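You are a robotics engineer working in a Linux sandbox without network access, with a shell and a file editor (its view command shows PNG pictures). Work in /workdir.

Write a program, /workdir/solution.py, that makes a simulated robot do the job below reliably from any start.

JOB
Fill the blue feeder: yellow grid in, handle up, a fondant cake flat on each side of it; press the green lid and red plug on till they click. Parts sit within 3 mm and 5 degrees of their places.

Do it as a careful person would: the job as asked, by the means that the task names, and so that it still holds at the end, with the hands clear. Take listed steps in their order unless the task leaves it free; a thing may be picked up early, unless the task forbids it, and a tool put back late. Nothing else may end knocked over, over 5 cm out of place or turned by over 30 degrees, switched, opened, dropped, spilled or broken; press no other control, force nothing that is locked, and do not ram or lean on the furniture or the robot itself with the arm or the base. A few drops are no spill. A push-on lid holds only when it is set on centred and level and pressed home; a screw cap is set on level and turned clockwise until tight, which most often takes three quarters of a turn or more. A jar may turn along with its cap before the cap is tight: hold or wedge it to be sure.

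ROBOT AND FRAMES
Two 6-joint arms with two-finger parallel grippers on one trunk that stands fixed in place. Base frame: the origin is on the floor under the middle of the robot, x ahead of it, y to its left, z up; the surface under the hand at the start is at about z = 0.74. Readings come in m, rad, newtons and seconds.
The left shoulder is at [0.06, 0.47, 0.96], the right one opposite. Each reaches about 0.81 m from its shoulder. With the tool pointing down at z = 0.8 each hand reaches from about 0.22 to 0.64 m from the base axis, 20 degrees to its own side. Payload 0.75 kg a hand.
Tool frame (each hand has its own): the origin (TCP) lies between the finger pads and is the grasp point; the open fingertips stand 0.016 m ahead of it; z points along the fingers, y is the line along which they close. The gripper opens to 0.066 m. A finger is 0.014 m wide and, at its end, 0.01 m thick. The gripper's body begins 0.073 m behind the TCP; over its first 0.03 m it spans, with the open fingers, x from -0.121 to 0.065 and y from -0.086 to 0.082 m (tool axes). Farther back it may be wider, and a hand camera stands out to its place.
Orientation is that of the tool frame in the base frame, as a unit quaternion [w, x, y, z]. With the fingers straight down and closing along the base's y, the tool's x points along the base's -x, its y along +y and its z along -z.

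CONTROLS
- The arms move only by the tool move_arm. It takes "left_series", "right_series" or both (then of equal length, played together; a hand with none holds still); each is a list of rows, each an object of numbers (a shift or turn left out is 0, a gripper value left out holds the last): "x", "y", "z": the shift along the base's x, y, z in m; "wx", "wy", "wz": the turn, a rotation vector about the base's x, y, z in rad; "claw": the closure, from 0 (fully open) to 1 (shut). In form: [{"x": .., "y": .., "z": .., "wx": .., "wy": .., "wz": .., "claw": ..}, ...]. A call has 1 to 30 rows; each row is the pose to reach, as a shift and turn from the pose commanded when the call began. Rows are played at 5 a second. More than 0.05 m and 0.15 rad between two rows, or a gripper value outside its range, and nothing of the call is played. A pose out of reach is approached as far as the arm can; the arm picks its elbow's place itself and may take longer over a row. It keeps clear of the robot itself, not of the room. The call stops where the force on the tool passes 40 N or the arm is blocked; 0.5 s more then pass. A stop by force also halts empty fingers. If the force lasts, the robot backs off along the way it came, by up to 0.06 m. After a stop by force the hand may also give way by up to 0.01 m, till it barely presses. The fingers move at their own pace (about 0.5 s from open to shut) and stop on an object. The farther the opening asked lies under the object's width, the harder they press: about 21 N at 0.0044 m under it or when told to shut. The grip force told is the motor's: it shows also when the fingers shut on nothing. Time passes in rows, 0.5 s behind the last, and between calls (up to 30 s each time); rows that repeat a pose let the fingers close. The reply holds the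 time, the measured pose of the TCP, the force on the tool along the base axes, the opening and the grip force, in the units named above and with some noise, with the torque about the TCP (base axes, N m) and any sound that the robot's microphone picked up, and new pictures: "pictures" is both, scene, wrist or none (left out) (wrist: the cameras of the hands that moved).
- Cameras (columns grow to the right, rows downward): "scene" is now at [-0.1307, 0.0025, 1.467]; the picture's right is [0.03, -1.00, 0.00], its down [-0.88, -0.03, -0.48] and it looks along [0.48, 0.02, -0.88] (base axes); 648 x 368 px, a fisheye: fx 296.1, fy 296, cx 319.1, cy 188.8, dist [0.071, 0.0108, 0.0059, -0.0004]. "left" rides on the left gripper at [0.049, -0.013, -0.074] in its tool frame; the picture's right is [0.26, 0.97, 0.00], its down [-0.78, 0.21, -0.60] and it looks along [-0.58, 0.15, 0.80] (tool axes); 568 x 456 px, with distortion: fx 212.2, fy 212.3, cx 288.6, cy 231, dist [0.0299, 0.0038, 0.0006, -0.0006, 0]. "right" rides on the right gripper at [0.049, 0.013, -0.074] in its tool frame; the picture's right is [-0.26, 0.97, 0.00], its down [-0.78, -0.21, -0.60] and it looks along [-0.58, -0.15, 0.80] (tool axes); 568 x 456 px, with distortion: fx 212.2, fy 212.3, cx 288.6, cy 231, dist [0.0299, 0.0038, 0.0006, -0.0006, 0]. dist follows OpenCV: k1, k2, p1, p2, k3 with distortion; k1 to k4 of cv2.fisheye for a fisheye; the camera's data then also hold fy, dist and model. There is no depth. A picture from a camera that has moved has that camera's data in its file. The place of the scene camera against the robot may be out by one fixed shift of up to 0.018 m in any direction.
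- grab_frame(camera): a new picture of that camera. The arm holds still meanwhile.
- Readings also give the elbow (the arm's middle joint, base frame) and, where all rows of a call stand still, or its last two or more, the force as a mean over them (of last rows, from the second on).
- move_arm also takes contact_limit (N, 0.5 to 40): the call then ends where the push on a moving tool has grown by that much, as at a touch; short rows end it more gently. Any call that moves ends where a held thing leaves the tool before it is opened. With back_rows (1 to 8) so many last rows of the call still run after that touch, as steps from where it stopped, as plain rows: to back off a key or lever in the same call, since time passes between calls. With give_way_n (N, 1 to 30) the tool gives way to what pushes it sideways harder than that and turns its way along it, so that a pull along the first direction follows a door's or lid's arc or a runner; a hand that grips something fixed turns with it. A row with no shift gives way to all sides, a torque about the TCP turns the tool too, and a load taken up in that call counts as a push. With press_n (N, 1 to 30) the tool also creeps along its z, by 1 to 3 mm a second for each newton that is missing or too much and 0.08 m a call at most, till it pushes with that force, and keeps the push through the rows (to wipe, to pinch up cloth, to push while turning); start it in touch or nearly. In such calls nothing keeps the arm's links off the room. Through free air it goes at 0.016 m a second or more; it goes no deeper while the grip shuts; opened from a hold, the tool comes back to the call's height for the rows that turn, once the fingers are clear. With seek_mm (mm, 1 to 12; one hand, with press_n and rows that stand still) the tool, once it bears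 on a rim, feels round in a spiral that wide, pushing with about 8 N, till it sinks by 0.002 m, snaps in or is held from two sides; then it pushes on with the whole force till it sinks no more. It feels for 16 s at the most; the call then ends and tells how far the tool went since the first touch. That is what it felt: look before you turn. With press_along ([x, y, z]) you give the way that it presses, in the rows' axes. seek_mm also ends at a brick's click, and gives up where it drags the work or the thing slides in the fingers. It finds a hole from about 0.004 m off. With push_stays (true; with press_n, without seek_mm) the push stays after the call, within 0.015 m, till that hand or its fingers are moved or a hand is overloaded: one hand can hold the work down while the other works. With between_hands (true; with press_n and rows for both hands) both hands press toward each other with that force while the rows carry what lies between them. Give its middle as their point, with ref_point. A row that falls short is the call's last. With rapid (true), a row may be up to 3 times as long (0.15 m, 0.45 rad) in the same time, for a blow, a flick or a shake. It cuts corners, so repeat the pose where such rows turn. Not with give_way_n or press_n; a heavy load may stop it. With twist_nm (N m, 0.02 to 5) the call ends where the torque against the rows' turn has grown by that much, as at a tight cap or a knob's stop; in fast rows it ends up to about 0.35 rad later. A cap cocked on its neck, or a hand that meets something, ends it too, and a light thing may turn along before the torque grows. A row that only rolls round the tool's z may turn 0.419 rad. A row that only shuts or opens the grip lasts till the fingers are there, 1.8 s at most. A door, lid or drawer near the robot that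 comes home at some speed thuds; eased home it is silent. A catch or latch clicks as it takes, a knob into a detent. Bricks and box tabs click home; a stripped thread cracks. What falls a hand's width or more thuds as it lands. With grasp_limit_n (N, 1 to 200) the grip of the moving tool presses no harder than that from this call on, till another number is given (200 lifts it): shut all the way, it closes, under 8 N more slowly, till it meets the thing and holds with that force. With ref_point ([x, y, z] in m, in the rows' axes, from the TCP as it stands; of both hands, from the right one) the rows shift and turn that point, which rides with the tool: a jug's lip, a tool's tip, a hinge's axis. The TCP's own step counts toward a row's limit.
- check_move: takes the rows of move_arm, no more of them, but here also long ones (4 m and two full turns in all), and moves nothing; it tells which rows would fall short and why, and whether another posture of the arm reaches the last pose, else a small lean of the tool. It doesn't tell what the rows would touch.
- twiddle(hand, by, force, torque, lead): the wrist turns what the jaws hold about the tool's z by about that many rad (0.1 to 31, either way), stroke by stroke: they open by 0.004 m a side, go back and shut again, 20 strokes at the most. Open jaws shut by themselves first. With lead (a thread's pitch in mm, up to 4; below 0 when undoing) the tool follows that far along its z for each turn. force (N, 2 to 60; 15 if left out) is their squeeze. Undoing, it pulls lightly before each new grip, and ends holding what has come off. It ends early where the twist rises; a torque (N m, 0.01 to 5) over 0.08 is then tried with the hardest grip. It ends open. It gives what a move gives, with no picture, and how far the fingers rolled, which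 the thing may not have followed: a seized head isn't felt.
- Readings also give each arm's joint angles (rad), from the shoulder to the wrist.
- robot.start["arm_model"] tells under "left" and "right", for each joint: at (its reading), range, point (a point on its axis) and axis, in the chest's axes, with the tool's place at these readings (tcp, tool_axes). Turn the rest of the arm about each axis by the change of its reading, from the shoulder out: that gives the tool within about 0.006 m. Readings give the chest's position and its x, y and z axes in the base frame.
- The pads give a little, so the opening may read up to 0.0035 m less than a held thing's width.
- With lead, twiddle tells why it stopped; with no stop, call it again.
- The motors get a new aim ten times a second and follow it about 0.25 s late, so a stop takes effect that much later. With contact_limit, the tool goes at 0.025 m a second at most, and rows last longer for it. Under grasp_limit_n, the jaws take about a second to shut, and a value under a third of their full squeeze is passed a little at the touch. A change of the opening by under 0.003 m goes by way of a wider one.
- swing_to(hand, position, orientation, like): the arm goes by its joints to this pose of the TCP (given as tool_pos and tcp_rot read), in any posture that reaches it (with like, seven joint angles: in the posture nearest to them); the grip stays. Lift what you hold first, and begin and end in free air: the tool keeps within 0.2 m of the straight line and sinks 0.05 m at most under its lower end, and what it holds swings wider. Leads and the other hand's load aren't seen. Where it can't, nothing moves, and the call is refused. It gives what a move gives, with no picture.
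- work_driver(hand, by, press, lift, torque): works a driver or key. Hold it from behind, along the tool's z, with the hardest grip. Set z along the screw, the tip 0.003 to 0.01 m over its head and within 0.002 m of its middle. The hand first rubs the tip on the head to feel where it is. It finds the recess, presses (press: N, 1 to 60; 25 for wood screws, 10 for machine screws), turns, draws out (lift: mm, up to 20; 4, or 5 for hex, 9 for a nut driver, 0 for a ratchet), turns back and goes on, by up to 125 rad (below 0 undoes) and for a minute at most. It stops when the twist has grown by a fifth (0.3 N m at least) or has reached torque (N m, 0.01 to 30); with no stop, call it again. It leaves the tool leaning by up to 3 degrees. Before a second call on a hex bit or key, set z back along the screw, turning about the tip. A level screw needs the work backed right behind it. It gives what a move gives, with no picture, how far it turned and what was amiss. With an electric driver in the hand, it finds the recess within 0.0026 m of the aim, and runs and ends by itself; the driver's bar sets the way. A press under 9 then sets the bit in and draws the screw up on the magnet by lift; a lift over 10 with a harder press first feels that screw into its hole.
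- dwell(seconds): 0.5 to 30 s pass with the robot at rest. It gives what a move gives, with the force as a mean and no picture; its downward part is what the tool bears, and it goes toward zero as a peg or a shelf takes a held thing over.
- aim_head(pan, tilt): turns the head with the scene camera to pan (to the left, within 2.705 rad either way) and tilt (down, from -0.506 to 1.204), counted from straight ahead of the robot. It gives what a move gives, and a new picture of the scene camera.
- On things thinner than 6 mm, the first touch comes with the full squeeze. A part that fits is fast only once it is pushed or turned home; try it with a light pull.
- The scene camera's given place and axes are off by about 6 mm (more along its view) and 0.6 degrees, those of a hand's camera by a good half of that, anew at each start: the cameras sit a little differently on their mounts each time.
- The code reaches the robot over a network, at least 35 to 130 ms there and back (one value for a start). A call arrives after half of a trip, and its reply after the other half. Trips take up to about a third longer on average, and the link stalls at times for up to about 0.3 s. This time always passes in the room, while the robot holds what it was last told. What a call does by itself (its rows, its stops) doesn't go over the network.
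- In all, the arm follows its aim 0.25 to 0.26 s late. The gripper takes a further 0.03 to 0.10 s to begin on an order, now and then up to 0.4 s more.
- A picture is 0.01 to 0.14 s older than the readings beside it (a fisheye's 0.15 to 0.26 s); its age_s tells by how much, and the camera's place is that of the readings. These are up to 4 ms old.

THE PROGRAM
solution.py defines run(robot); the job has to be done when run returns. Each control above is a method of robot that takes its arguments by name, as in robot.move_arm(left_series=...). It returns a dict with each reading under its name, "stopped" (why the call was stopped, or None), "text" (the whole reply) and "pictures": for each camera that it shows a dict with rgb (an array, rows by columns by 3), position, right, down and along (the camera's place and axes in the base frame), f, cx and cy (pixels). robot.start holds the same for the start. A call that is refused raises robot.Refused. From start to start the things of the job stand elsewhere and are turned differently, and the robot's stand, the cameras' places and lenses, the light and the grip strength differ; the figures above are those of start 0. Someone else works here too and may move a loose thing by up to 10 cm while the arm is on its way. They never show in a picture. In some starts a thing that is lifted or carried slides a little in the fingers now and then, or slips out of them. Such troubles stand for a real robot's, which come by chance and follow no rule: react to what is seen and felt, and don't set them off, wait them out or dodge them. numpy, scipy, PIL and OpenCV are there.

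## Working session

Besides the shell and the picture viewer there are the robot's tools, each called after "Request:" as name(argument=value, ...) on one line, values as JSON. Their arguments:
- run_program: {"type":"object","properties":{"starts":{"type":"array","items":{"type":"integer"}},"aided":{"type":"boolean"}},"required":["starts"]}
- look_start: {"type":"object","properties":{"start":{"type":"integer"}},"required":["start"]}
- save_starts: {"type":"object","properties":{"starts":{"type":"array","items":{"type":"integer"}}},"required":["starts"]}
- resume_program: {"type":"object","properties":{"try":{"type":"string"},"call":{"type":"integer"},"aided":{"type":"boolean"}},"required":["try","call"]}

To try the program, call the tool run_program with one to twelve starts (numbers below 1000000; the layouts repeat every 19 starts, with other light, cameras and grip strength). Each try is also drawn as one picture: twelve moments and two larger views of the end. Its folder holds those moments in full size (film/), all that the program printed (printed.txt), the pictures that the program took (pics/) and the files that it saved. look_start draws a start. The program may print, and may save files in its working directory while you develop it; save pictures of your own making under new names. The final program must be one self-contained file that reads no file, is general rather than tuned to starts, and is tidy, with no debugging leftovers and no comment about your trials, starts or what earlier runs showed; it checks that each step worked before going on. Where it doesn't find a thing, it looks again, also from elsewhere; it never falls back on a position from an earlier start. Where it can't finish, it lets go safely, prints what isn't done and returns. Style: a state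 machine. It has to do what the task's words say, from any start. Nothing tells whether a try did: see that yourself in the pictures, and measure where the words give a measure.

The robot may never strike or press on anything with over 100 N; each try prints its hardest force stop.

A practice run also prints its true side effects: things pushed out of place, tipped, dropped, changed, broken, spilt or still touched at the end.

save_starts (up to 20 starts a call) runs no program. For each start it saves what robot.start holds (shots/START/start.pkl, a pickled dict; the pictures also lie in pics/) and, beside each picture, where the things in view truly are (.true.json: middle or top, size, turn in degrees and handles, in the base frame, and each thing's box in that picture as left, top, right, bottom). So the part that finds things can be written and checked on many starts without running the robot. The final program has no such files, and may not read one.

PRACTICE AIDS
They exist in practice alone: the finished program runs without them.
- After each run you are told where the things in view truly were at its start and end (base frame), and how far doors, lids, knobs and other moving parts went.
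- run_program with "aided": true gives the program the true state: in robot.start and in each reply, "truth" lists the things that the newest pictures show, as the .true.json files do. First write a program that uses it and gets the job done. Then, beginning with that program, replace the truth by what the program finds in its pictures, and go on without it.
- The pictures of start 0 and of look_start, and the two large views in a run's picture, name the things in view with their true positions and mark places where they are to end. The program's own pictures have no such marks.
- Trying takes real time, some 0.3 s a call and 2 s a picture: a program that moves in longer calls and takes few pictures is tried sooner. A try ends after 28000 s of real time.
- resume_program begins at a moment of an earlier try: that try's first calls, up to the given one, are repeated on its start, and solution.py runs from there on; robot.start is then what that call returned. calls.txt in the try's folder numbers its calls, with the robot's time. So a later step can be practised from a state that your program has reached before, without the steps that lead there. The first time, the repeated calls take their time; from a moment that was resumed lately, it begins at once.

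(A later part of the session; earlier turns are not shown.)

```bash
cd /workdir; cat dev/t28.py; echo; for r in runs/0[34]*; do [ -f $r/trace.txt ] && grep -q "== mend" $r/trace.txt && { echo $r $(( ${r##*start} % 19 )); grep -E "FINAL offset (first|second)|== mend" $r/trace.txt | grep -B1 -A1 "== mend" | grep FINAL | cut -c1-110; }; done 2>/dev/null | tail -120
```

```text
import glob,re,numpy as np
np.set_printoptions(precision=1,suppress=True,linewidth=200)
rows=[]
for f in sorted(glob.glob('runs/0[2-9]*/trace.txt')):
    if f<'runs/026': continue
    last=None; mend=False
    for l in open(f):
        if '== mend' in l: mend=True
        m=re.search(r'FINAL offset (\w+ cake) \[(.*?)\]',l)
        if m:
            o=np.array(m[2].split(),float)[[0,1,5]]
            if mend and last and last[0]==m[1]: rows.append((f[5:18],last[1],o))
            last=(m[1],o); mend=False
for r in rows: print(*r, (r[2]-r[1]))
A=np.array([r[1] for r in rows]); B=np.array([r[2] for r in rows])
for k in range(3):
    for lo,hi in ((0,1),(1,2),(2,3),(3,9)):
        m=(abs(A[:,k])>=lo)&(abs(A[:,k])<hi)
        if m.any(): print(k,lo,hi,m.sum(),'left mean %.2f sd %.2f'%((B[m,k]*np.sign(A[m,k])).mean(),(B[m,k]*np.sign(A[m,k])).std()))

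runs/039_start206 16
 90 FINAL offset first cake [-3.3 0.2 -0.1 -0.1 -0.0 -1.9] TRUE -3.9 0.2 z766 yaw-2 feeder [471, 66, 767]
105 FINAL offset first cake [-0.1 -0.3 -0.2 -0.1 -0.0 -1.0] TRUE -1.0 -0.8 z766 yaw-1 feeder [471, 66, 767]
runs/039_start208 18
144 FINAL offset second cake [2.1 0.6 -0.2 -0.0 -0.0 -0.2] TRUE 1.0 0.5 z766 yaw-1 feeder [527, 39, 767]
166 FINAL offset second cake [1.9 1.1 -0.2 -0.0 0.0 -0.3] TRUE 1.0 0.5 z766 yaw-1 feeder [527, 39, 767]
184 FINAL offset second cake [2.0 1.0 -0.2 -0.0 0.0 -0.3] TRUE 1.0 0.5 z766 yaw-1 feeder [527, 39, 767]
198 FINAL offset second cake [0.9 -0.1 -0.0 -0.0 -0.1 0.3] TRUE 0.0 -0.5 z766 yaw0 feeder [527, 39, 767]
runs/039_start209 0
 86 FINAL offset first cake [1.9 0.4 -0.3 0.0 -0.3 -1.1] TRUE 2.2 0.6 z766 yaw-1 feeder [340, 66, 767]
112 FINAL offset first cake [0.8 0.6 -0.1 0.0 0.0 -1.3] TRUE 0.1 1.4 z766 yaw-1 feeder [340, 66, 767]
runs/039_start211 2
117 FINAL offset first cake [-5.2 2.0 -0.1 0.0 -0.0 -0.0] TRUE -4.6 2.4 z766 yaw0 feeder [498, -2, 767]
138 FINAL offset first cake [1.0 1.3 -0.2 0.0 0.0 -0.1] TRUE 0.4 1.5 z766 yaw-0 feeder [498, -1, 767]
153 FINAL offset first cake [-0.1 0.8 -0.2 0.0 0.1 0.3] TRUE 0.4 0.5 z766 yaw-0 feeder [498, -2, 767]
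198 FINAL offset second cake [1.1 -0.7 -0.2 -0.0 -0.0 -0.2] TRUE 0.6 -0.5 z766 yaw0 feeder [498, -2, 767]
218 FINAL offset second cake [0.9 -0.7 -0.2 0.0 -0.1 0.0] TRUE 0.6 -0.5 z766 yaw0 feeder [498, -2, 767]
runs/039_start350 8
126 FINAL offset first cake [-1.6 3.7 -0.0 -0.0 0.1 -0.1] TRUE -0.5 3.3 z766 yaw0 feeder [515, 53, 767]
154 FINAL offset first cake [1.3 1.3 -0.1 -0.0 0.1 -0.2] TRUE 1.7 0.5 z766 yaw0 feeder [515, 53, 767]
172 FINAL offset first cake [-0.5 0.0 -0.0 -0.1 0.0 0.7] TRUE -0.2 -0.6 z766 yaw1 feeder [515, 53, 767]
runs/040_start206 16
100 FINAL offset first cake [-1.7 -0.2 -0.0 0.0 0.0 -0.0] TRUE -0.5 -0.8 z766 yaw0 feeder [470, 67, 767]
120 FINAL offset first cake [-1.1 -1.1 -0.0 0.0 0.1 -0.2] TRUE -0.5 -0.8 z766 yaw-1 feeder [470, 67, 767]
134 FINAL offset first cake [-0.2 -0.2 0.0 0.0 0.1 -0.2] TRUE 0.7 -0.2 z766 yaw-1 feeder [470, 67, 767]
runs/040_start213 4
104 FINAL offset second cake [-2.6 -3.0 -0.1 0.1 0.0 -2.4] TRUE -2.5 -2.6 z766 yaw-3 feeder [418, 13, 767]
121 FINAL offset second cake [0.9 0.5 -0.1 0.1 0.1 -0.6] TRUE 1.3 1.6 z766 yaw-1 feeder [418, 13, 767]
161 FINAL offset first cake [1.2 -1.0 -0.0 -0.0 -0.0 0.1] TRUE 0.7 -0.5 z766 yaw0 feeder [418, 13, 767]
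182 FINAL offset first cake [-0.6 0.2 -0.1 -0.0 -0.0 0.2] TRUE -1.4 1.4 z766 yaw0 feeder [418, 13, 767]
runs/040_start215 6
 95 FINAL offset second cake [-0.1 4.7 -0.0 -0.0 -0.1 1.3] TRUE -0.7 4.4 z766 yaw1 feeder [387, 104, 767]
120 FINAL offset second cake [0.9 1.0 -0.1 0.0 -0.0 0.4] TRUE 0.3 0.5 z766 yaw0 feeder [387, 104, 767]
158 FINAL offset first cake [0.5 -4.0 -0.1 -0.0 -0.0 0.8] TRUE -0.5 -3.7 z766 yaw0 feeder [387, 104, 767]
179 FINAL offset first cake [0.8 1.1 -0.1 -0.0 -0.0 -0.4] TRUE -0.7 1.4 z766 yaw-1 feeder [387, 104, 767]
runs/040_start216 7
 87 FINAL offset second cake [0.9 -2.1 -0.1 0.0 0.0 0.1] TRUE 1.0 -2.4 z766 yaw0 feeder [438, 93, 767]
106 FINAL offset second cake [0.7 0.9 -0.1 0.0 0.0 -0.1] TRUE 1.8 0.7 z766 yaw0 feeder [438, 93, 767]
runs/040_start217 8
101 FINAL offset first cake [4.5 0.2 -0.2 0.0 0.1 -0.1] TRUE 4.3 -0.0 z766 yaw0 feeder [512, 55, 767]
134 FINAL offset first cake [0.7 0.3 -0.2 0.0 0.0 0.3] TRUE 1.3 -0.3 z766 yaw0 feeder [512, 55, 767]
runs/040_start218 9
129 FINAL offset second cake [-2.0 -1.2 -0.1 0.0 -0.0 -0.2] TRUE -1.4 -1.3 z766 yaw0 feeder [481, 46, 767]
148 FINAL offset second cake [-0.2 -0.1 -0.1 0.0 -0.1 -0.2] TRUE 0.7 -0.4 z766 yaw-1 feeder [481, 46, 767]
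runs/041_start214 5
100 FINAL offset first cake [0.0 1.1 -0.3 0.1 0.0 -0.2] TRUE 0.4 1.9 z766 yaw0 feeder [479, 10, 767]
114 FINAL offset first cake [-0.1 0.7 -0.3 0.0 0.0 -0.1] TRUE 0.5 0.9 z766 yaw0 feeder [479, 10, 767]
runs/041_start216 7
131 FINAL offset first cake [-2.7 -2.1 -0.1 -0.0 0.0 -1.6] TRUE -2.7 -1.8 z766 yaw-1 feeder [437, 93, 767]
155 FINAL offset first cake [0.1 -0.3 -0.0 -0.0 0.0 -1.1] TRUE 1.2 0.5 z766 yaw-1 feeder [437, 93, 767]
runs/041_start230 2
138 FINAL offset second cake [-1.4 -0.4 -0.1 -0.0 0.0 -0.8] TRUE 0.0 -1.5 z766 yaw-1 feeder [500, 0, 767]
152 FINAL offset second cake [-1.4 -0.4 -0.1 -0.0 0.1 -0.6] TRUE 0.0 -1.5 z766 yaw-1 feeder [500, 0, 767]
runs/041_start231 3
149 FINAL offset second cake [-1.8 -7.0 -0.3 -0.0 0.1 -1.7] TRUE -0.6 -7.5 z766 yaw-2 feeder [381, -104, 767]
171 FINAL offset second cake [-1.5 0.2 -0.2 0.0 -0.1 -0.6] TRUE -0.4 0.5 z766 yaw0 feeder [381, -104, 767]
runs/041_start233 5
120 FINAL offset second cake [1.7 0.1 -0.1 -0.0 -0.0 -0.3] TRUE 0.4 0.2 z766 yaw0 feeder [476, 10, 767]
138 FINAL offset second cake [0.1 0.4 -0.2 0.0 -0.1 -0.2] TRUE -1.8 1.0 z766 yaw0 feeder [476, 10, 767]
runs/041_start236 8
131 FINAL offset first cake [0.7 1.5 -0.4 0.0 0.1 -0.4] TRUE 0.6 1.4 z766 yaw0 feeder [514, 51, 767]
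147 FINAL offset first cake [-0.5 -1.1 -0.4 0.1 0.2 -0.0] TRUE -1.2 -0.7 z766 yaw1 feeder [515, 51, 767]
runs/041_start243 15
 96 FINAL offset second cake [-0.0 -2.9 -0.2 0.0 0.0 -0.3] TRUE 0.5 -2.9 z766 yaw0 feeder [378, -96, 767]
120 FINAL offset second cake [0.7 0.5 -0.2 0.0 0.0 0.3] TRUE 0.8 1.2 z766 yaw0 feeder [378, -96, 767]
170 FINAL offset first cake [0.1 -1.5 -0.3 -0.0 -0.0 -0.1] TRUE -1.0 -0.3 z766 yaw0 feeder [378, -96, 767]
192 FINAL offset first cake [-0.4 0.7 -0.3 -0.0 0.0 -0.2] TRUE -1.3 1.7 z766 yaw0 feeder [378, -96, 767]
runs/041_start246 18
 93 FINAL offset second cake [0.9 1.2 -0.2 0.0 -0.0 -0.6] TRUE 1.4 1.5 z766 yaw0 feeder [527, 39, 767]
108 FINAL offset second cake [0.3 0.6 -0.2 -0.0 -0.0 -0.4] TRUE 0.4 0.5 z766 yaw0 feeder [527, 39, 767]
156 FINAL offset first cake [1.6 -1.6 -0.0 -0.1 -0.0 -0.4] TRUE 0.6 -1.5 z766 yaw0 feeder [527, 39, 767]
173 FINAL offset first cake [1.0 -1.5 -0.1 -0.0 0.1 -0.5] TRUE 0.6 -1.5 z766 yaw0 feeder [527, 39, 767]
193 FINAL offset first cake [1.1 -1.5 0.0 -0.1 -0.0 -0.4] TRUE 0.6 -1.5 z766 yaw-0 feeder [527, 39, 767]
211 FINAL offset first cake [0.0 0.6 -0.1 -0.0 0.1 -0.8] TRUE -0.5 0.5 z766 yaw-1 feeder [527, 39, 767]
runs/042_start227 18
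 93 FINAL offset first cake [4.3 3.5 -0.2 0.0 0.0 -0.8] TRUE 4.4 3.6 z766 yaw-1 feeder [524, 41, 767]
114 FINAL offset first cake [-0.7 0.4 -0.2 0.0 0.0 0.9] TRUE -0.5 -0.5 z766 yaw1 feeder [524, 41, 767]
183 FINAL offset second cake [0.2 1.6 -0.3 -0.0 0.0 -0.6] TRUE -0.5 1.5 z766 yaw-0 feeder [524, 41, 767]
213 FINAL offset second cake [-0.5 -0.7 -0.2 -0.0 0.1 -0.1] TRUE -0.4 -1.5 z766 yaw0 feeder [524, 41, 767]
runs/042_start246 18
 93 FINAL offset second cake [0.7 1.1 -0.2 0.0 -0.0 -0.4] TRUE 1.4 1.5 z766 yaw0 feeder [525, 40, 767]
109 FINAL offset second cake [-0.5 0.2 -0.2 0.0 -0.0 -1.1] TRUE -0.6 0.5 z766 yaw-1 feeder [525, 40, 767]
runs/042_start250 3
159 FINAL offset second cake [-1.4 3.9 -0.1 -0.0 0.0 0.2] TRUE -1.0 3.5 z766 yaw0 feeder [382, -108, 767]
190 FINAL offset second cake [-1.8 0.4 -0.1 0.0 0.1 -0.0] TRUE -1.0 0.5 z766 yaw0 feeder [382, -108, 767]
209 FINAL offset second cake [-0.5 0.4 -0.2 0.0 0.1 -0.1] TRUE 0.0 0.5 z766 yaw0 feeder [382, -108, 767]
runs/042_start252 5
 92 FINAL offset second cake [2.2 -3.2 -0.3 0.1 0.0 0.4] TRUE 3.0 -2.8 z766 yaw0 feeder [474, 10, 767]
107 FINAL offset second cake [1.1 -0.5 -0.3 0.1 0.1 0.3] TRUE 1.6 0.0 z766 yaw0 feeder [474, 10, 767]
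runs/042_start255 8
109 FINAL offset first cake [-1.6 -3.4 -0.3 0.0 -0.2 -0.8] TRUE -2.4 -3.6 z766 yaw-1 feeder [517, 51, 767]
125 FINAL offset first cake [0.6 1.1 -0.4 0.0 -0.2 -0.1] TRUE 1.2 0.7 z766 yaw0 feeder [517, 51, 767]
167 FINAL offset second cake [1.7 0.6 -0.2 -0.0 -0.0 -0.6] TRUE 0.7 0.4 z766 yaw-1 feeder [517, 51, 767]
185 FINAL offset second cake [0.9 0.8 -0.4 0.1 0.2 -1.1] TRUE 0.7 0.4 z766 yaw-1 feeder [517, 51, 767]
runs/042_start262 15
 89 FINAL offset second cake [0.6 -3.2 -0.2 -0.0 -0.0 -0.3] TRUE -0.4 -3.1 z766 yaw-1 feeder [380, -92, 767]
107 FINAL offset second cake [0.0 -0.0 -0.3 0.0 -0.0 -0.7] TRUE -1.0 -0.1 z766 yaw-1 feeder [380, -92, 767]
runs/042_start265 18
142 FINAL offset first cake [2.0 1.0 -0.2 -0.0 -0.0 -0.1] TRUE 1.0 0.5 z766 yaw0 feeder [530, 39, 767]
160 FINAL offset first cake [0.7 0.7 -0.1 -0.0 -0.0 0.1] TRUE 1.0 0.5 z766 yaw0 feeder [530, 39, 767]
runs/043_start220 11
136 FINAL offset first cake [1.4 2.2 -0.2 -0.0 0.1 -0.4] TRUE 1.8 2.5 z766 yaw-1 feeder [432, 59, 767]
150 FINAL offset first cake [-0.7 -0.7 -0.2 -0.0 -0.0 -0.1] TRUE -0.4 -0.4 z766 yaw0 feeder [432, 59, 767]
runs/043_start222 13
104 FINAL offset first cake [-1.6 -2.5 -0.2 -0.0 0.2 1.2] TRUE -2.0 -1.5 z766 yaw1 feeder [366, 41, 767]
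129 FINAL offset first cake [-0.6 1.8 -0.3 -0.0 -0.1 0.8] TRUE -1.0 2.5 z766 yaw1 feeder [366, 41, 767]
147 FINAL offset first cake [1.1 -1.2 -0.1 -0.1 -0.0 0.2] TRUE 1.0 -0.5 z766 yaw0 feeder [366, 41, 767]
168 FINAL offset first cake [-0.9 -0.3 -0.3 -0.0 -0.1 -0.3] TRUE -1.0 0.5 z766 yaw0 feeder [366, 41, 767]
runs/043_start223 14
 55 FINAL offset first cake [-0.3 3.3 0.0 0.1 -0.0 -0.7] TRUE -0.1 3.6 z766 yaw-1 feeder [432, 51, 767]
 90 FINAL offset first cake [0.5 0.6 0.0 0.1 -0.0 -0.4] TRUE 1.1 1.7 z766 yaw0 feeder [432, 51, 767]
150 FINAL offset second cake [-1.0 -1.0 -0.1 0.0 -0.0 -2.1] TRUE -1.2 -0.7 z766 yaw-2 feeder [432, 51, 767]
171 FINAL offset second cake [-0.2 0.8 -0.1 0.0 0.0 -2.0] TRUE -0.4 1.4 z766 yaw-2 feeder [432, 51, 767]
runs/044_start229 1
226 FINAL offset second cake [-0.5 1.5 -0.1 0.0 0.1 -0.7] TRUE -0.5 2.3 z766 yaw-1 feeder [478, 55, 767]
251 FINAL offset second cake [-0.4 0.4 -0.2 0.0 0.1 -0.5] TRUE 0.6 1.4 z766 yaw0 feeder [478, 55, 767]
runs/046_start1006 18
137 FINAL offset second cake [2.0 0.7 -0.2 -0.0 -0.0 0.2] TRUE 2.0 1.5 z766 yaw-0 feeder [527, 40, 767]
153 FINAL offset second cake [1.5 0.8 -0.1 -0.0 -0.0 0.2] TRUE 2.0 1.5 z766 yaw0 feeder [527, 40, 767]
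175 FINAL offset second cake [1.3 0.4 -0.2 -0.1 -0.0 0.3] TRUE 1.0 0.5 z766 yaw0 feeder [527, 40, 767]
```

```bash
cd /workdir; cat dev/p5_arm.py; cat dev/q.py; cat dev/p1_geom.py | sed -n 1,110p
```

```text
# ------------------------------------------------------------------ arms

SIDES = ('left', 'right')
PAD = pose((3.6 * MM, 0, 9.5 * MM))  # the hand's frame, between the pads 6 mm behind the fingertips, in the tool's
FINGERTIPS = np.array([(-7, 0, 6), (7, 0, 6)]) * MM  # the corners of a fingertip, in the hand's frame
PLAY = np.array([3.0, 16.0, 9.0, 4.0, 6.0, 4.0]) * 1e-3  # how far friction lets each joint trail its command
STIFFNESS = np.array([225.0, 165.0, 285.0, 60.0, 150.0, 15.0])  # N m a rad
BACKLASH = np.array([1.0, 1.5, 2.0, 4.0, 5.0, 4.0]) * 1e-3  # how far each joint may be from its reading after a move
DRIFT = np.array([1.5, 2.5, 3.0, 4.0, 4.0, 4.0]) * 1e-3  # how far that may change over a rad of travel
WAIST, SHOULDER = np.eye(6)[:2]
STRAIGHT = 0.2  # the reading of a straight elbow
OPEN = 0.066


def other(side):
    return SIDES[side == 'left']


def nominal_mount(side):
    sign = 1 if side == 'left' else -1
    axes = np.c_[[0.26 * sign, 0.97, 0], [-0.78, 0.21 * sign, -0.6], [-0.58, 0.15 * sign, 0.8]]
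    return inverse(PAD) @ pose((0.049, -0.013 * sign, -0.074), orthonormal(axes))


def calibrate_mount(view, side, opening):
    """The hand camera's pose in the hand's frame, from the outlines of the open fingers. None if they don't show."""
    points, tangents, outward = [], [], []
    for sign in (-1, 1):
        inner = opening / MM / 2 + 0.35
        lines = (((5, inner + 1.7, 5.7), (0.266, 0.253, -1), np.linspace(3, 24, 12), (1, 1, 0)),
                 ((0, inner, 5.7), (1, 0, 0), np.linspace(-2.4, 2.4, 6), (0, -1, 1)),
                 ((-5, inner, 5.7), (-0.266, 0.057, -1), np.linspace(3, 36, 12), (-1, -1, 0)))
        for start, direction, steps, out in lines:
            for step in steps:
                points.append((start + step * np.array(direction)) * [1, sign, 1] * MM)
                tangents.append(np.array(direction) * [1, sign, 1])
                outward.append(np.array(out) * [1, sign, 1])
    points, tangents, outward = map(np.array, (points, tangents, outward))
    place = prior = inverse(nominal_mount(side))
    for reach in (26, 24, 16, 8, 4, 2):
        pixels = view.project(apply(place, points))
        normals = unit(view.project(apply(place, points + tangents * 1e-4)) - pixels)[:, ::-1] * [1, -1]
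        normals *= np.sign((normals * (view.project(apply(place, points + outward * 1e-4)) - pixels)).sum(1))[:, None]
        offsets, weights, _ = find_edges(view, 'black', pixels, normals, np.full(len(points), OUTLINE), reach)
        place, _, _, misses = fit_pose(view, place, prior, variances(6, 0.3), points,
                                       pixels + normals * offsets[:, None], normals, weights * 3, reach)
    return inverse(place) if ((weights > 0.5) & (np.abs(misses) < 0.7)).sum() > 0.75 * len(points) else None


class Arm:
    """One arm's kinematics and its latest readings."""

    JOINTS = [0, 1, 3, 4, 5, 6]

    def __init__(self, side, start):
        model = start['arm_model'][side]
        chest = pose(start['chest position'], orthonormal(np.array(start['chest axes']).T))
        self.side = side
        self.rest = np.array(model['at'])[self.JOINTS]
        self.limits = np.array(model['range'])[self.JOINTS]
        self.points = apply(chest, model['point'])[self.JOINTS]
        self.axes = unit(np.array(model['axis'])[self.JOINTS] @ chest[:3, :3].T)
        self.tool = chest @ pose(model['tcp'], orthonormal(np.array(model['tool_axes']).T))
        self.shoulder = self.points[1]
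        self.play = np.zeros(6)  # how far the command is ahead of the readings
        self.ways = np.zeros(6)  # which way each joint was last driven
        self.read(start)

    def read(self, reply):
        """Takes the joints from the tool's pose, which is read more finely than they are."""
        w, *xyz = reply[f'{self.side}_tcp_rot']
        fine = self.solve(pose(reply[f'{self.side}_tool_pos'], Rotation.from_quat([*xyz, w]).as_matrix()))
        coarse = np.array(reply[f'{self.side}_joint angles'])[self.JOINTS]
        self.joints = fine if fine is not None and np.abs(fine - coarse).max() < 0.03 else coarse
        self.opening = reply[f'{self.side}_width']

    def forward(self, joints):
        rotation, shift = np.eye(3), np.zeros(3)
        for axis, point, change in zip(self.axes, self.points, joints - self.rest):
            step = turn(axis * change)
            shift, rotation = shift + rotation @ (point - step @ point), rotation @ step
        return pose(shift, rotation) @ self.tool

    def slopes(self, place):
        """How a pose that rides on the hand shifts and turns with each joint, one column a joint."""
        mount = inverse(self.forward(self.joints)) @ place
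        return np.array([difference(self.forward(self.joints + step) @ mount, place) / 1e-5
                         for step in np.eye(6) * 1e-5]).T

    def elbow(self, joints):
        waist, lift = self.axes[:2] * (joints - self.rest)[:2, None]
        return self.shoulder + turn(waist) @ turn(lift) @ (self.points[2] - self.shoulder)

    def wrist(self, tool):
        return apply(tool @ inverse(self.tool), self.points[4])

    def solve(self, tool):
        """The joints for a pose of the tool, elbow up and wrist bent down; None beyond the arm's length."""
        waist, lift, bend, twist, pitch, roll = self.axes
        upper, fore = self.points[2] - self.shoulder, self.points[4] - self.points[2]
        goal = self.wrist(tool) - self.shoulder
        cosine = (goal @ goal - upper @ upper - fore @ fore) / (2 * np.linalg.norm(upper) * np.linalg.norm(fore))
        if abs(cosine) > 0.995:
            return None
        change = np.zeros(6)
        change[0] = angle_about(waist, upper + fore, goal)
        change[2] = np.arccos(cosine) - angle_about(bend, upper, fore)
        change[1] = angle_about(lift, upper + turn(bend * change[2]) @ fore, turn(-waist * change[0]) @ goal)
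        arm = turn(waist * change[0]) @ turn(lift * change[1]) @ turn(bend * change[2])
        remaining = arm.T @ tool[:3, :3] @ self.tool[:3, :3].T
        change[4] = np.arccos(np.clip(twist @ remaining @ roll, -1, 1)) - angle_about(pitch, twist, roll)
        change[3] = angle_about(twist, turn(pitch * change[4]) @ roll, remaining @ roll)
        remaining = turn(-pitch * change[4]) @ turn(-twist * change[3]) @ remaining
        change[5] = angle_about(roll, pitch, remaining @ pitch)
        return wrapped(self.rest + change)

exec(open('/workdir/dev/lib.py').read())
log=pickle.load(open(f'runs/{sys.argv[1]}/log.pkl','rb')); side=sys.argv[4]
for i in range(int(sys.argv[2]),int(sys.argv[3])+1):
    n,kw,r,ex=log[i]; rows=kw.get(side+'_series') or []
    print(i,n,len(rows),'t%.1f'%r['t'],'F',r[side+'_contact_force'],'p',r[side+'_tool_pos'],'q',np.array(r[side+'_joint angles'])[[0,1,3,4,5,6]],'w',r[side+'_width'],{k:round(v,4) for k,v in rows[-1].items()} if rows and '-r' in sys.argv else '')
"""Fills the fondant feeder: the grid, a cake on each side of its handle, the lid and the plug.

The parts are found by colour and measured by fitting their edges to the pictures. One estimate joins these
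sightings and so also makes up for the errors of the arms' readings. One hand works while the other looks on.
The class Job, at the end, is the state machine.
"""
import collections
import itertools
import re

import cv2
import numpy as np
from scipy.spatial.transform import Rotation

MM = 0.001
DEG = np.pi / 180
TABLE = 0.74
UP = np.array([0.0, 0.0, 1.0])


# ------------------------------------------------------------------ poses

def turn(vector):
    return cv2.Rodrigues(np.asarray(vector, float))[0]


def turn_vector(matrix):
    return Rotation.from_matrix(matrix).as_rotvec()


def pose(position=(0, 0, 0), rotation=np.eye(3)):
    result = np.eye(4)
    result[:3, :3], result[:3, 3] = rotation, position
    return result


def flat_pose(x, y, z, yaw=0.0):
    return pose((x, y, z), turn(UP * yaw))


def inverse(p):
    return pose(-p[:3, :3].T @ p[:3, 3], p[:3, :3].T)


def apply(p, points):
    return np.asarray(points) @ p[:3, :3].T + p[:3, 3]


def nudged(p, step):
    """The pose shifted by step[:3] and turned about its own origin by step[3:]."""
    return pose(p[:3, 3] + step[:3], turn(step[3:]) @ p[:3, :3])


def difference(a, b):
    """The step that nudges b onto a."""
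    return np.r_[a[:3, 3] - b[:3, 3], turn_vector(a[:3, :3] @ b[:3, :3].T)]


def yaw_of(p):
    return np.arctan2(p[1, 0], p[0, 0])


def lean_of(p):
    return np.arccos(np.clip(p[2, 2], -1, 1))


def wrapped(angle, period=2 * np.pi):
    return (angle + period / 2) % period - period / 2


def unit(vectors):
    return vectors / np.maximum(np.linalg.norm(vectors, axis=-1, keepdims=True), 1e-12)


def orthonormal(matrix):
    u, _, v = np.linalg.svd(matrix)
    return u @ v


def angle_about(axis, a, b):
    """The turn about axis that takes a toward b."""
    return np.arctan2(np.linalg.det([axis, a, b]), a @ b - (a @ axis) * (b @ axis))


def raised(place, height):
    return pose(place[:3, 3] + UP * height, place[:3, :3])


def sideways(offset):
    """How far an offset (shift and turn) takes the edges of a part sideways."""
    return np.linalg.norm([*offset[:2], 0.05 * offset[5]])


def misfit(place, goal, tolerance):
    """How far a pose is off a goal along the goal's length, across it and in turn, in tolerances (mm, mm, degrees)."""
    miss = difference(place, goal)
    along, across, _ = turn(-UP * yaw_of(goal)) @ miss[:3]
    return np.linalg.norm(np.array([along / MM, across / MM, miss[5] / DEG]) / tolerance)


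def leaning(offset):
    return np.hypot(*offset[3:5])


def variances(shift, angle):
    """A pose's covariance from spreads in mm and degrees, each one number or three."""
    return np.diag(np.r_[np.broadcast_to(shift, 3) * MM, np.broadcast_to(angle, 3) * DEG] ** 2)
```

```bash
cd /workdir; grep "plan " runs/046_start1006/trace.txt; python3 dev/q.py 046_start1006 144 152 left; echo; python3 dev/q.py 046_start1006 162 174 left; echo; grep "plan " runs/041_start246/trace.txt; sed -n '/^156 FINAL/,/^211 FINAL/p' runs/041_start246/trace.txt | grep -v see
```

```text
  4 plan grid left 25.6 tilt 35 skew 0 seating 0
 48 plan first cake left 3.7 tilt 20 skew 0 seating 0
 88 plan second cake left 14.5 tilt 45 skew 0 seating 0
176 plan lid right 13.7 tilt 45 skew 0 seating 0
230 plan plug right 8.8 tilt 40 skew 0 seating 0
144 move_arm 1 t281.5 F [-1.4, 1.0, 3.5] p [0.5559, 0.043, 0.8079] q [ 0.52  1.08  0.83  0.84  0.99 -1.45] w 0.0175 
145 move_arm 1 t282.4 F [-13.0, 7.1, 3.4] p [0.5551, 0.0433, 0.8027] q [ 0.52  1.09  0.83  0.84  0.98 -1.45] w 0.0175 
146 move_arm 11 t285.3 F [0.7, -1.2, 10.9] p [0.5543, 0.0436, 0.7988] q [ 0.52  1.09  0.83  0.85  0.98 -1.46] w 0.0175 
147 move_arm 1 t286.1 F [3.4, -0.6, 6.7] p [0.5547, 0.0436, 0.7988] q [ 0.52  1.09  0.83  0.85  0.98 -1.46] w 0.0175 
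148 move_arm 1 t287.0 F [-12.8, 7.1, 8.1] p [0.5549, 0.0423, 0.7988] q [ 0.52  1.1   0.83  0.86  0.98 -1.46] w 0.0175 
149 move_arm 1 t287.8 F [-7.3, 3.1, 6.0] p [0.5549, 0.0423, 0.7988] q [ 0.52  1.1   0.83  0.86  0.98 -1.46] w 0.0175 
150 move_arm 1 t288.7 F [10.6, -5.3, 4.9] p [0.555, 0.0414, 0.7987] q [ 0.52  1.1   0.83  0.87  0.97 -1.48] w 0.0175 
151 move_arm 10 t291.3 F [11.1, -5.8, -6.1] p [0.5595, 0.0389, 0.8165] q [ 0.52  1.07  0.83  0.87  0.97 -1.49] w 0.0175 
152 move_arm 4 t292.8 F [5.7, -2.6, -5.6] p [0.5615, 0.0378, 0.8445] q [ 0.52  1.04  0.79  0.84  1.02 -1.43] w 0.0175 

162 move_arm 1 t305.3 F [3.3, -0.9, 2.6] p [0.5534, 0.0437, 0.8072] q [ 0.52  1.05  0.89  0.85  0.95 -1.48] w 0.0175 
163 move_arm 1 t306.2 F [-15.5, 8.2, 2.8] p [0.5543, 0.0439, 0.7992] q [ 0.52  1.07  0.87  0.85  0.95 -1.48] w 0.0175 
164 move_arm 11 t309.0 F [-9.2, 5.2, 11.1] p [0.555, 0.043, 0.7988] q [ 0.52  1.07  0.87  0.86  0.94 -1.48] w 0.0175 
165 move_arm 1 t309.9 F [13.4, -6.6, 7.2] p [0.5549, 0.0429, 0.7988] q [ 0.52  1.07  0.87  0.86  0.94 -1.48] w 0.0175 
166 move_arm 1 t310.8 F [12.9, -5.9, 7.6] p [0.5551, 0.0422, 0.7986] q [ 0.52  1.07  0.88  0.87  0.93 -1.5 ] w 0.0175 
167 move_arm 1 t311.6 F [4.1, -1.4, 6.8] p [0.555, 0.042, 0.7988] q [ 0.52  1.07  0.88  0.88  0.93 -1.52] w 0.0175 
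168 move_arm 1 t312.5 F [9.4, -5.2, 5.8] p [0.555, 0.0412, 0.7988] q [ 0.52  1.07  0.88  0.89  0.93 -1.5 ] w 0.0175 
169 move_arm 1 t313.3 F [2.8, -2.3, 7.7] p [0.5549, 0.0412, 0.7987] q [ 0.52  1.07  0.88  0.89  0.93 -1.51] w 0.0175 
170 move_arm 1 t314.2 F [-1.5, 1.2, 8.9] p [0.5549, 0.0415, 0.7987] q [ 0.53  1.07  0.88  0.88  0.93 -1.51] w 0.0175 
171 move_arm 1 t315.1 F [-3.5, 1.1, 8.1] p [0.5549, 0.0415, 0.7988] q [ 0.53  1.07  0.88  0.88  0.93 -1.51] w 0.0175 
172 move_arm 1 t316.0 F [-13.2, 8.0, 8.3] p [0.5559, 0.0417, 0.7991] q [ 0.53  1.07  0.88  0.87  0.93 -1.51] w 0.0175 
173 move_arm 10 t318.7 F [5.8, -4.0, -5.7] p [0.5583, 0.0404, 0.8176] q [ 0.52  1.04  0.89  0.88  0.93 -1.52] w 0.0175 
174 move_arm 5 t320.3 F [0.1, -0.1, -6.0] p [0.5588, 0.0396, 0.8487] q [ 0.52  1.    0.86  0.84  0.98 -1.46] w 0.0175 

  5 plan grid left 10.7 tilt -20 skew 0 seating 0
 54 plan second cake left 3.2 tilt -20 skew 0 seating 0
108 plan first cake left 15.1 tilt 45 skew 0 seating 0
212 plan lid right 14.1 tilt 45 skew 0 seating 0
231 plan lid right 14.2 tilt 45 skew 0 seating 0
276 plan plug right 8.8 tilt 35 skew 0 seating 1
156 FINAL offset first cake [1.6 -1.6 -0.0 -0.1 -0.0 -0.4] TRUE 0.6 -1.5 z766 yaw0 feeder [527, 39, 767]
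156 == mend first cake
165    steer 1.2/25 0.9/22 1.1/16 0.4/14 0.2/10 0.5/8 0.7/1 [-1.0 -0.1 0.7 -0.8 -0.5 0.2]
166    press 6 [-3.0, 2.4, 10.2] [0.5546, 0.0426, 0.7986]
170    steer 4.1/-10 2.2/-10 1.6/-10 1.3/-10 0.6/-9 [-0.1 0.3 -9.4 -0.4 1.1 0.0]
172 == check first cake
173 FINAL offset first cake [1.0 -1.5 -0.1 -0.0 0.1 -0.5] TRUE 0.6 -1.5 z766 yaw0 feeder [527, 39, 767]
173 == mend first cake
181    steer 0.2/23 0.6/21 0.3/13 1.0/10 1.2/8 0.5/5 0.9/-1 [-1.3 0.3 -0.8 -0.2 -0.3 -0.1]
182    press 6 [-7.2, 4.5, 11.4] [0.5554, 0.0426, 0.7987]
190    steer 3.5/-10 2.6/-10 2.3/-10 3.3/-10 1.9/-10 1.2/-10 1.1/-10 1.1/-10 0.5/-10 [0.1 0.2 -9.9 -0.5 0.8 0.1]
192 == check first cake
193 FINAL offset first cake [1.1 -1.5 0.0 -0.1 -0.0 -0.4] TRUE 0.6 -1.5 z766 yaw-0 feeder [527, 39, 767]
193 == mend first cake
200    steer 1.6/10 1.0/7 1.4/-1 0.8/-2 [-1.1 0.5 -1.9 0.6 0.4 -0.1]
201    press 6 [4.4, -3.1, 6.2] [0.5564, 0.0422, 0.799]
208    steer 3.5/-10 3.2/-10 1.8/-10 1.6/-10 2.0/-9 1.5/-9 1.3/-9 0.3/-10 [0.1 -0.1 -9.6 -1.0 1.2 0.1]
210 == check first cake
211 FINAL offset first cake [0.0 0.6 -0.1 -0.0 0.1 -0.8] TRUE -0.5 0.5 z766 yaw-1 feeder [527, 39, 767]
```

```bash
cd /workdir; cat > solution.py <<'EOF'
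import numpy as np
def run(robot):
    s = robot.start
    print('PROBE', s['t'], s['left_tool_pos'], s['left_tcp_rot'], s['left_contact_force'], s['left_joint angles'], s['left_width'])
EOF
```

```text
(no output)
```

Request:
resume_program(try="045_start1006", call=196, aided=true)

```text
start 1006: the program ran to its end; ended at 348 s after 0 calls; force stops 0; side effects: none; picture: runs/054_start1006/film.png
truly, at the start (base frame, m): fondant feeder middle [0.527, 0.041, 0.767], turned -91.0 degrees; bee grid middle [0.537, 0.226, 0.762], turned 178.0 degrees; fondant cake middle [0.406, 0.268, 0.759], turned -109.0 degrees; fondant cake middle [0.549, 0.363, 0.759], turned 85.0 degrees; feeder lid middle [0.482, -0.099, 0.754], turned -92.0 degrees; vent plug middle [0.473, -0.208, 0.751], turned 14.0 degrees; kitchen scale middle [0.49, -0.335, 0.749], turned -90.0 degrees; kitchen scale tare button middle [0.414, -0.39, 0.759], slid to -0.0 (shut 0.0, open 0.002)
truly, at the end (base frame, m): fondant feeder middle [0.527, 0.04, 0.767], turned -91.0 degrees; bee grid middle [0.526, 0.04, 0.766], turned 89.0 degrees; fondant cake middle [0.559, 0.038, 0.766], turned 89.0 degrees; fondant cake middle [0.493, 0.039, 0.766], turned 89.0 degrees; feeder lid middle [0.482, -0.099, 0.754], turned -92.0 degrees; vent plug middle [0.473, -0.208, 0.751], turned 14.0 degrees; marker pen middle [0.68, 0.13, 0.749], turned -82.0 degrees; top wax paper sheet middle [0.764, -0.193, 0.741]; kitchen scale middle [0.49, -0.335, 0.749], turned -90.0 degrees; middle wax paper sheet middle [0.763, -0.195, 0.741]; silicone spatula middle [0.71, 0.36, 0.746], turned -86.0 degrees; bottom wax paper sheet middle [0.762, -0.197, 0.74]; opened carton front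 flap middle [0.938, 0.117, 0.985], turned to -0.0 degrees (shut 0.0, open 150.0)
truly, parts that move: kitchen scale tare button slides from 0 (shut) to 2 (open) mm: -0 at the start, -0 to -0 on the way, -0 at the end; opened carton front flap turns from 0 (shut) to 150 (open) degrees: -0 at the start, -0 to -0 on the way, -0 at the end
PROBE 348.1 [0.5579, 0.043, 0.8012] [0.258, 0.659, 0.654, -0.269] [-8.3, 5.1, 3.9] [0.524, 1.103, 0.0, 0.794, 0.808, 0.995, -1.428] 0.0173
```

Request:
resume_program(try="045_start1006", call=197, aided=true)

```text
start 1006: the program ran to its end; ended at 351 s after 0 calls; force stops 0; side effects: feeder cake1 is still touched; picture: runs/055_start1006/film.png
truly, at the start (base frame, m): fondant feeder middle [0.527, 0.041, 0.767], turned -91.0 degrees; bee grid middle [0.537, 0.226, 0.762], turned 178.0 degrees; fondant cake middle [0.406, 0.268, 0.759], turned -109.0 degrees; fondant cake middle [0.549, 0.363, 0.759], turned 85.0 degrees; feeder lid middle [0.482, -0.099, 0.754], turned -92.0 degrees; vent plug middle [0.473, -0.208, 0.751], turned 14.0 degrees; kitchen scale middle [0.49, -0.335, 0.749], turned -90.0 degrees; kitchen scale tare button middle [0.414, -0.39, 0.759], slid to -0.0 (shut 0.0, open 0.002)
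truly, at the end (base frame, m): fondant feeder middle [0.527, 0.04, 0.767], turned -91.0 degrees; bee grid middle [0.526, 0.04, 0.766], turned 89.0 degrees; fondant cake middle [0.559, 0.038, 0.766], turned 89.0 degrees; fondant cake middle [0.493, 0.039, 0.766], turned 89.0 degrees; feeder lid middle [0.482, -0.099, 0.754], turned -92.0 degrees; vent plug middle [0.473, -0.208, 0.751], turned 14.0 degrees; marker pen middle [0.68, 0.13, 0.749], turned -82.0 degrees; top wax paper sheet middle [0.764, -0.193, 0.741]; middle wax paper sheet middle [0.763, -0.195, 0.741]; kitchen scale middle [0.49, -0.335, 0.749], turned -90.0 degrees; silicone spatula middle [0.71, 0.36, 0.746], turned -86.0 degrees; bottom wax paper sheet middle [0.762, -0.197, 0.74]; opened carton front flap middle [0.938, 0.117, 0.985], turned to -0.0 degrees (shut 0.0, open 150.0)
truly, parts that move: kitchen scale tare button slides from 0 (shut) to 2 (open) mm: -0 at the start, -0 to -0 on the way, -0 at the end; opened carton front flap turns from 0 (shut) to 150 (open) degrees: -0 at the start, -0 to -0 on the way, -0 at the end
PROBE 351.0 [0.5588, 0.043, 0.799] [0.261, 0.657, 0.653, -0.271] [9.6, -4.8, 9.7] [0.52, 1.108, 0.0, 0.798, 0.822, 0.988, -1.442] 0.0174
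```

Request:
resume_program(try="045_start1006", call=202, aided=true)

```text
start 1006: the program ran to its end; ended at 355 s after 0 calls; force stops 0; side effects: feeder cake1 is still touched; picture: runs/056_start1006/film.png
truly, at the start (base frame, m): fondant feeder middle [0.527, 0.041, 0.767], turned -91.0 degrees; bee grid middle [0.537, 0.226, 0.762], turned 178.0 degrees; fondant cake middle [0.406, 0.268, 0.759], turned -109.0 degrees; fondant cake middle [0.549, 0.363, 0.759], turned 85.0 degrees; feeder lid middle [0.482, -0.099, 0.754], turned -92.0 degrees; vent plug middle [0.473, -0.208, 0.751], turned 14.0 degrees; kitchen scale middle [0.49, -0.335, 0.749], turned -90.0 degrees; kitchen scale tare button middle [0.414, -0.39, 0.759], slid to -0.0 (shut 0.0, open 0.002)
truly, at the end (base frame, m): fondant feeder middle [0.527, 0.04, 0.767], turned -91.0 degrees; bee grid middle [0.526, 0.04, 0.766], turned 89.0 degrees; fondant cake middle [0.555, 0.039, 0.766], turned 89.0 degrees; fondant cake middle [0.493, 0.039, 0.766], turned 89.0 degrees; feeder lid middle [0.482, -0.099, 0.754], turned -92.0 degrees; vent plug middle [0.473, -0.208, 0.751], turned 14.0 degrees; marker pen middle [0.68, 0.13, 0.749], turned -82.0 degrees; kitchen scale middle [0.49, -0.335, 0.749], turned -90.0 degrees; top wax paper sheet middle [0.764, -0.193, 0.741]; middle wax paper sheet middle [0.763, -0.195, 0.741]; bottom wax paper sheet middle [0.762, -0.197, 0.74]; silicone spatula middle [0.71, 0.36, 0.746], turned -86.0 degrees; opened carton front flap middle [0.938, 0.117, 0.985], turned to -0.0 degrees (shut 0.0, open 150.0)
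truly, parts that move: kitchen scale tare button slides from 0 (shut) to 2 (open) mm: -0 at the start, -0 to -0 on the way, -0 at the end; opened carton front flap turns from 0 (shut) to 150 (open) degrees: -0 at the start, -0 to -0 on the way, -0 at the end
PROBE 355.4 [0.5544, 0.042, 0.7993] [0.257, 0.652, 0.654, -0.287] [0.5, 0.4, 4.5] [0.518, 1.108, 0.0, 0.803, 0.85, 1.005, -1.443] 0.0173
```

Request:
resume_program(try="045_start1006", call=207, aided=true)

```text
start 1006: the program ran to its end; ended at 360 s after 0 calls; force stops 0; side effects: feeder cake1 is still touched; picture: runs/057_start1006/film.png
truly, at the start (base frame, m): fondant feeder middle [0.527, 0.041, 0.767], turned -91.0 degrees; bee grid middle [0.537, 0.226, 0.762], turned 178.0 degrees; fondant cake middle [0.406, 0.268, 0.759], turned -109.0 degrees; fondant cake middle [0.549, 0.363, 0.759], turned 85.0 degrees; feeder lid middle [0.482, -0.099, 0.754], turned -92.0 degrees; vent plug middle [0.473, -0.208, 0.751], turned 14.0 degrees; kitchen scale middle [0.49, -0.335, 0.749], turned -90.0 degrees; kitchen scale tare button middle [0.414, -0.39, 0.759], slid to -0.0 (shut 0.0, open 0.002)
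truly, at the end (base frame, m): fondant feeder middle [0.527, 0.04, 0.767], turned -91.0 degrees; bee grid middle [0.526, 0.04, 0.766], turned 89.0 degrees; fondant cake middle [0.555, 0.039, 0.766], turned 89.0 degrees; fondant cake middle [0.493, 0.039, 0.766], turned 89.0 degrees; feeder lid middle [0.482, -0.099, 0.754], turned -92.0 degrees; vent plug middle [0.473, -0.208, 0.751], turned 14.0 degrees; marker pen middle [0.68, 0.13, 0.749], turned -82.0 degrees; kitchen scale middle [0.49, -0.335, 0.749], turned -90.0 degrees; top wax paper sheet middle [0.764, -0.193, 0.741]; middle wax paper sheet middle [0.763, -0.195, 0.741]; bottom wax paper sheet middle [0.762, -0.197, 0.74]; silicone spatula middle [0.71, 0.36, 0.746], turned -86.0 degrees; opened carton front flap middle [0.938, 0.117, 0.985], turned to -0.0 degrees (shut 0.0, open 150.0)
truly, parts that move: kitchen scale tare button slides from 0 (shut) to 2 (open) mm: -0 at the start, -0 to -0 on the way, -0 at the end; opened carton front flap turns from 0 (shut) to 150 (open) degrees: -0 at the start, -0 to -0 on the way, -0 at the end
PROBE 359.8 [0.5538, 0.0417, 0.799] [0.257, 0.654, 0.652, -0.285] [-0.9, 0.5, 6.4] [0.52, 1.108, 0.0, 0.805, 0.85, 1.004, -1.45] 0.0173
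```

Request:
resume_program(try="045_start1006", call=212, aided=true)

```text
start 1006: the program ran to its end; ended at 364 s after 0 calls; force stops 0; side effects: feeder cake1 is still touched; picture: runs/058_start1006/film.png
truly, at the start (base frame, m): fondant feeder middle [0.527, 0.041, 0.767], turned -91.0 degrees; bee grid middle [0.537, 0.226, 0.762], turned 178.0 degrees; fondant cake middle [0.406, 0.268, 0.759], turned -109.0 degrees; fondant cake middle [0.549, 0.363, 0.759], turned 85.0 degrees; feeder lid middle [0.482, -0.099, 0.754], turned -92.0 degrees; vent plug middle [0.473, -0.208, 0.751], turned 14.0 degrees; kitchen scale middle [0.49, -0.335, 0.749], turned -90.0 degrees; kitchen scale tare button middle [0.414, -0.39, 0.759], slid to -0.0 (shut 0.0, open 0.002)
truly, at the end (base frame, m): fondant feeder middle [0.527, 0.04, 0.767], turned -91.0 degrees; bee grid middle [0.526, 0.04, 0.766], turned 89.0 degrees; fondant cake middle [0.554, 0.04, 0.766], turned 89.0 degrees; fondant cake middle [0.493, 0.039, 0.766], turned 89.0 degrees; feeder lid middle [0.482, -0.099, 0.754], turned -92.0 degrees; vent plug middle [0.473, -0.208, 0.751], turned 14.0 degrees; marker pen middle [0.68, 0.13, 0.749], turned -82.0 degrees; kitchen scale middle [0.49, -0.335, 0.749], turned -90.0 degrees; top wax paper sheet middle [0.764, -0.193, 0.741]; middle wax paper sheet middle [0.763, -0.195, 0.741]; bottom wax paper sheet middle [0.762, -0.197, 0.74]; silicone spatula middle [0.71, 0.36, 0.746], turned -86.0 degrees; opened carton front flap middle [0.938, 0.117, 0.985], turned to -0.0 degrees (shut 0.0, open 150.0)
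truly, parts that move: kitchen scale tare button slides from 0 (shut) to 2 (open) mm: -0 at the start, -0 to -0 on the way, -0 at the end; opened carton front flap turns from 0 (shut) to 150 (open) degrees: -0 at the start, -0 to -0 on the way, -0 at the end
PROBE 364.1 [0.5541, 0.0417, 0.7991] [0.255, 0.659, 0.651, -0.277] [-2.7, 0.7, 7.2] [0.524, 1.107, 0.0, 0.801, 0.826, 1.002, -1.442] 0.0176
```

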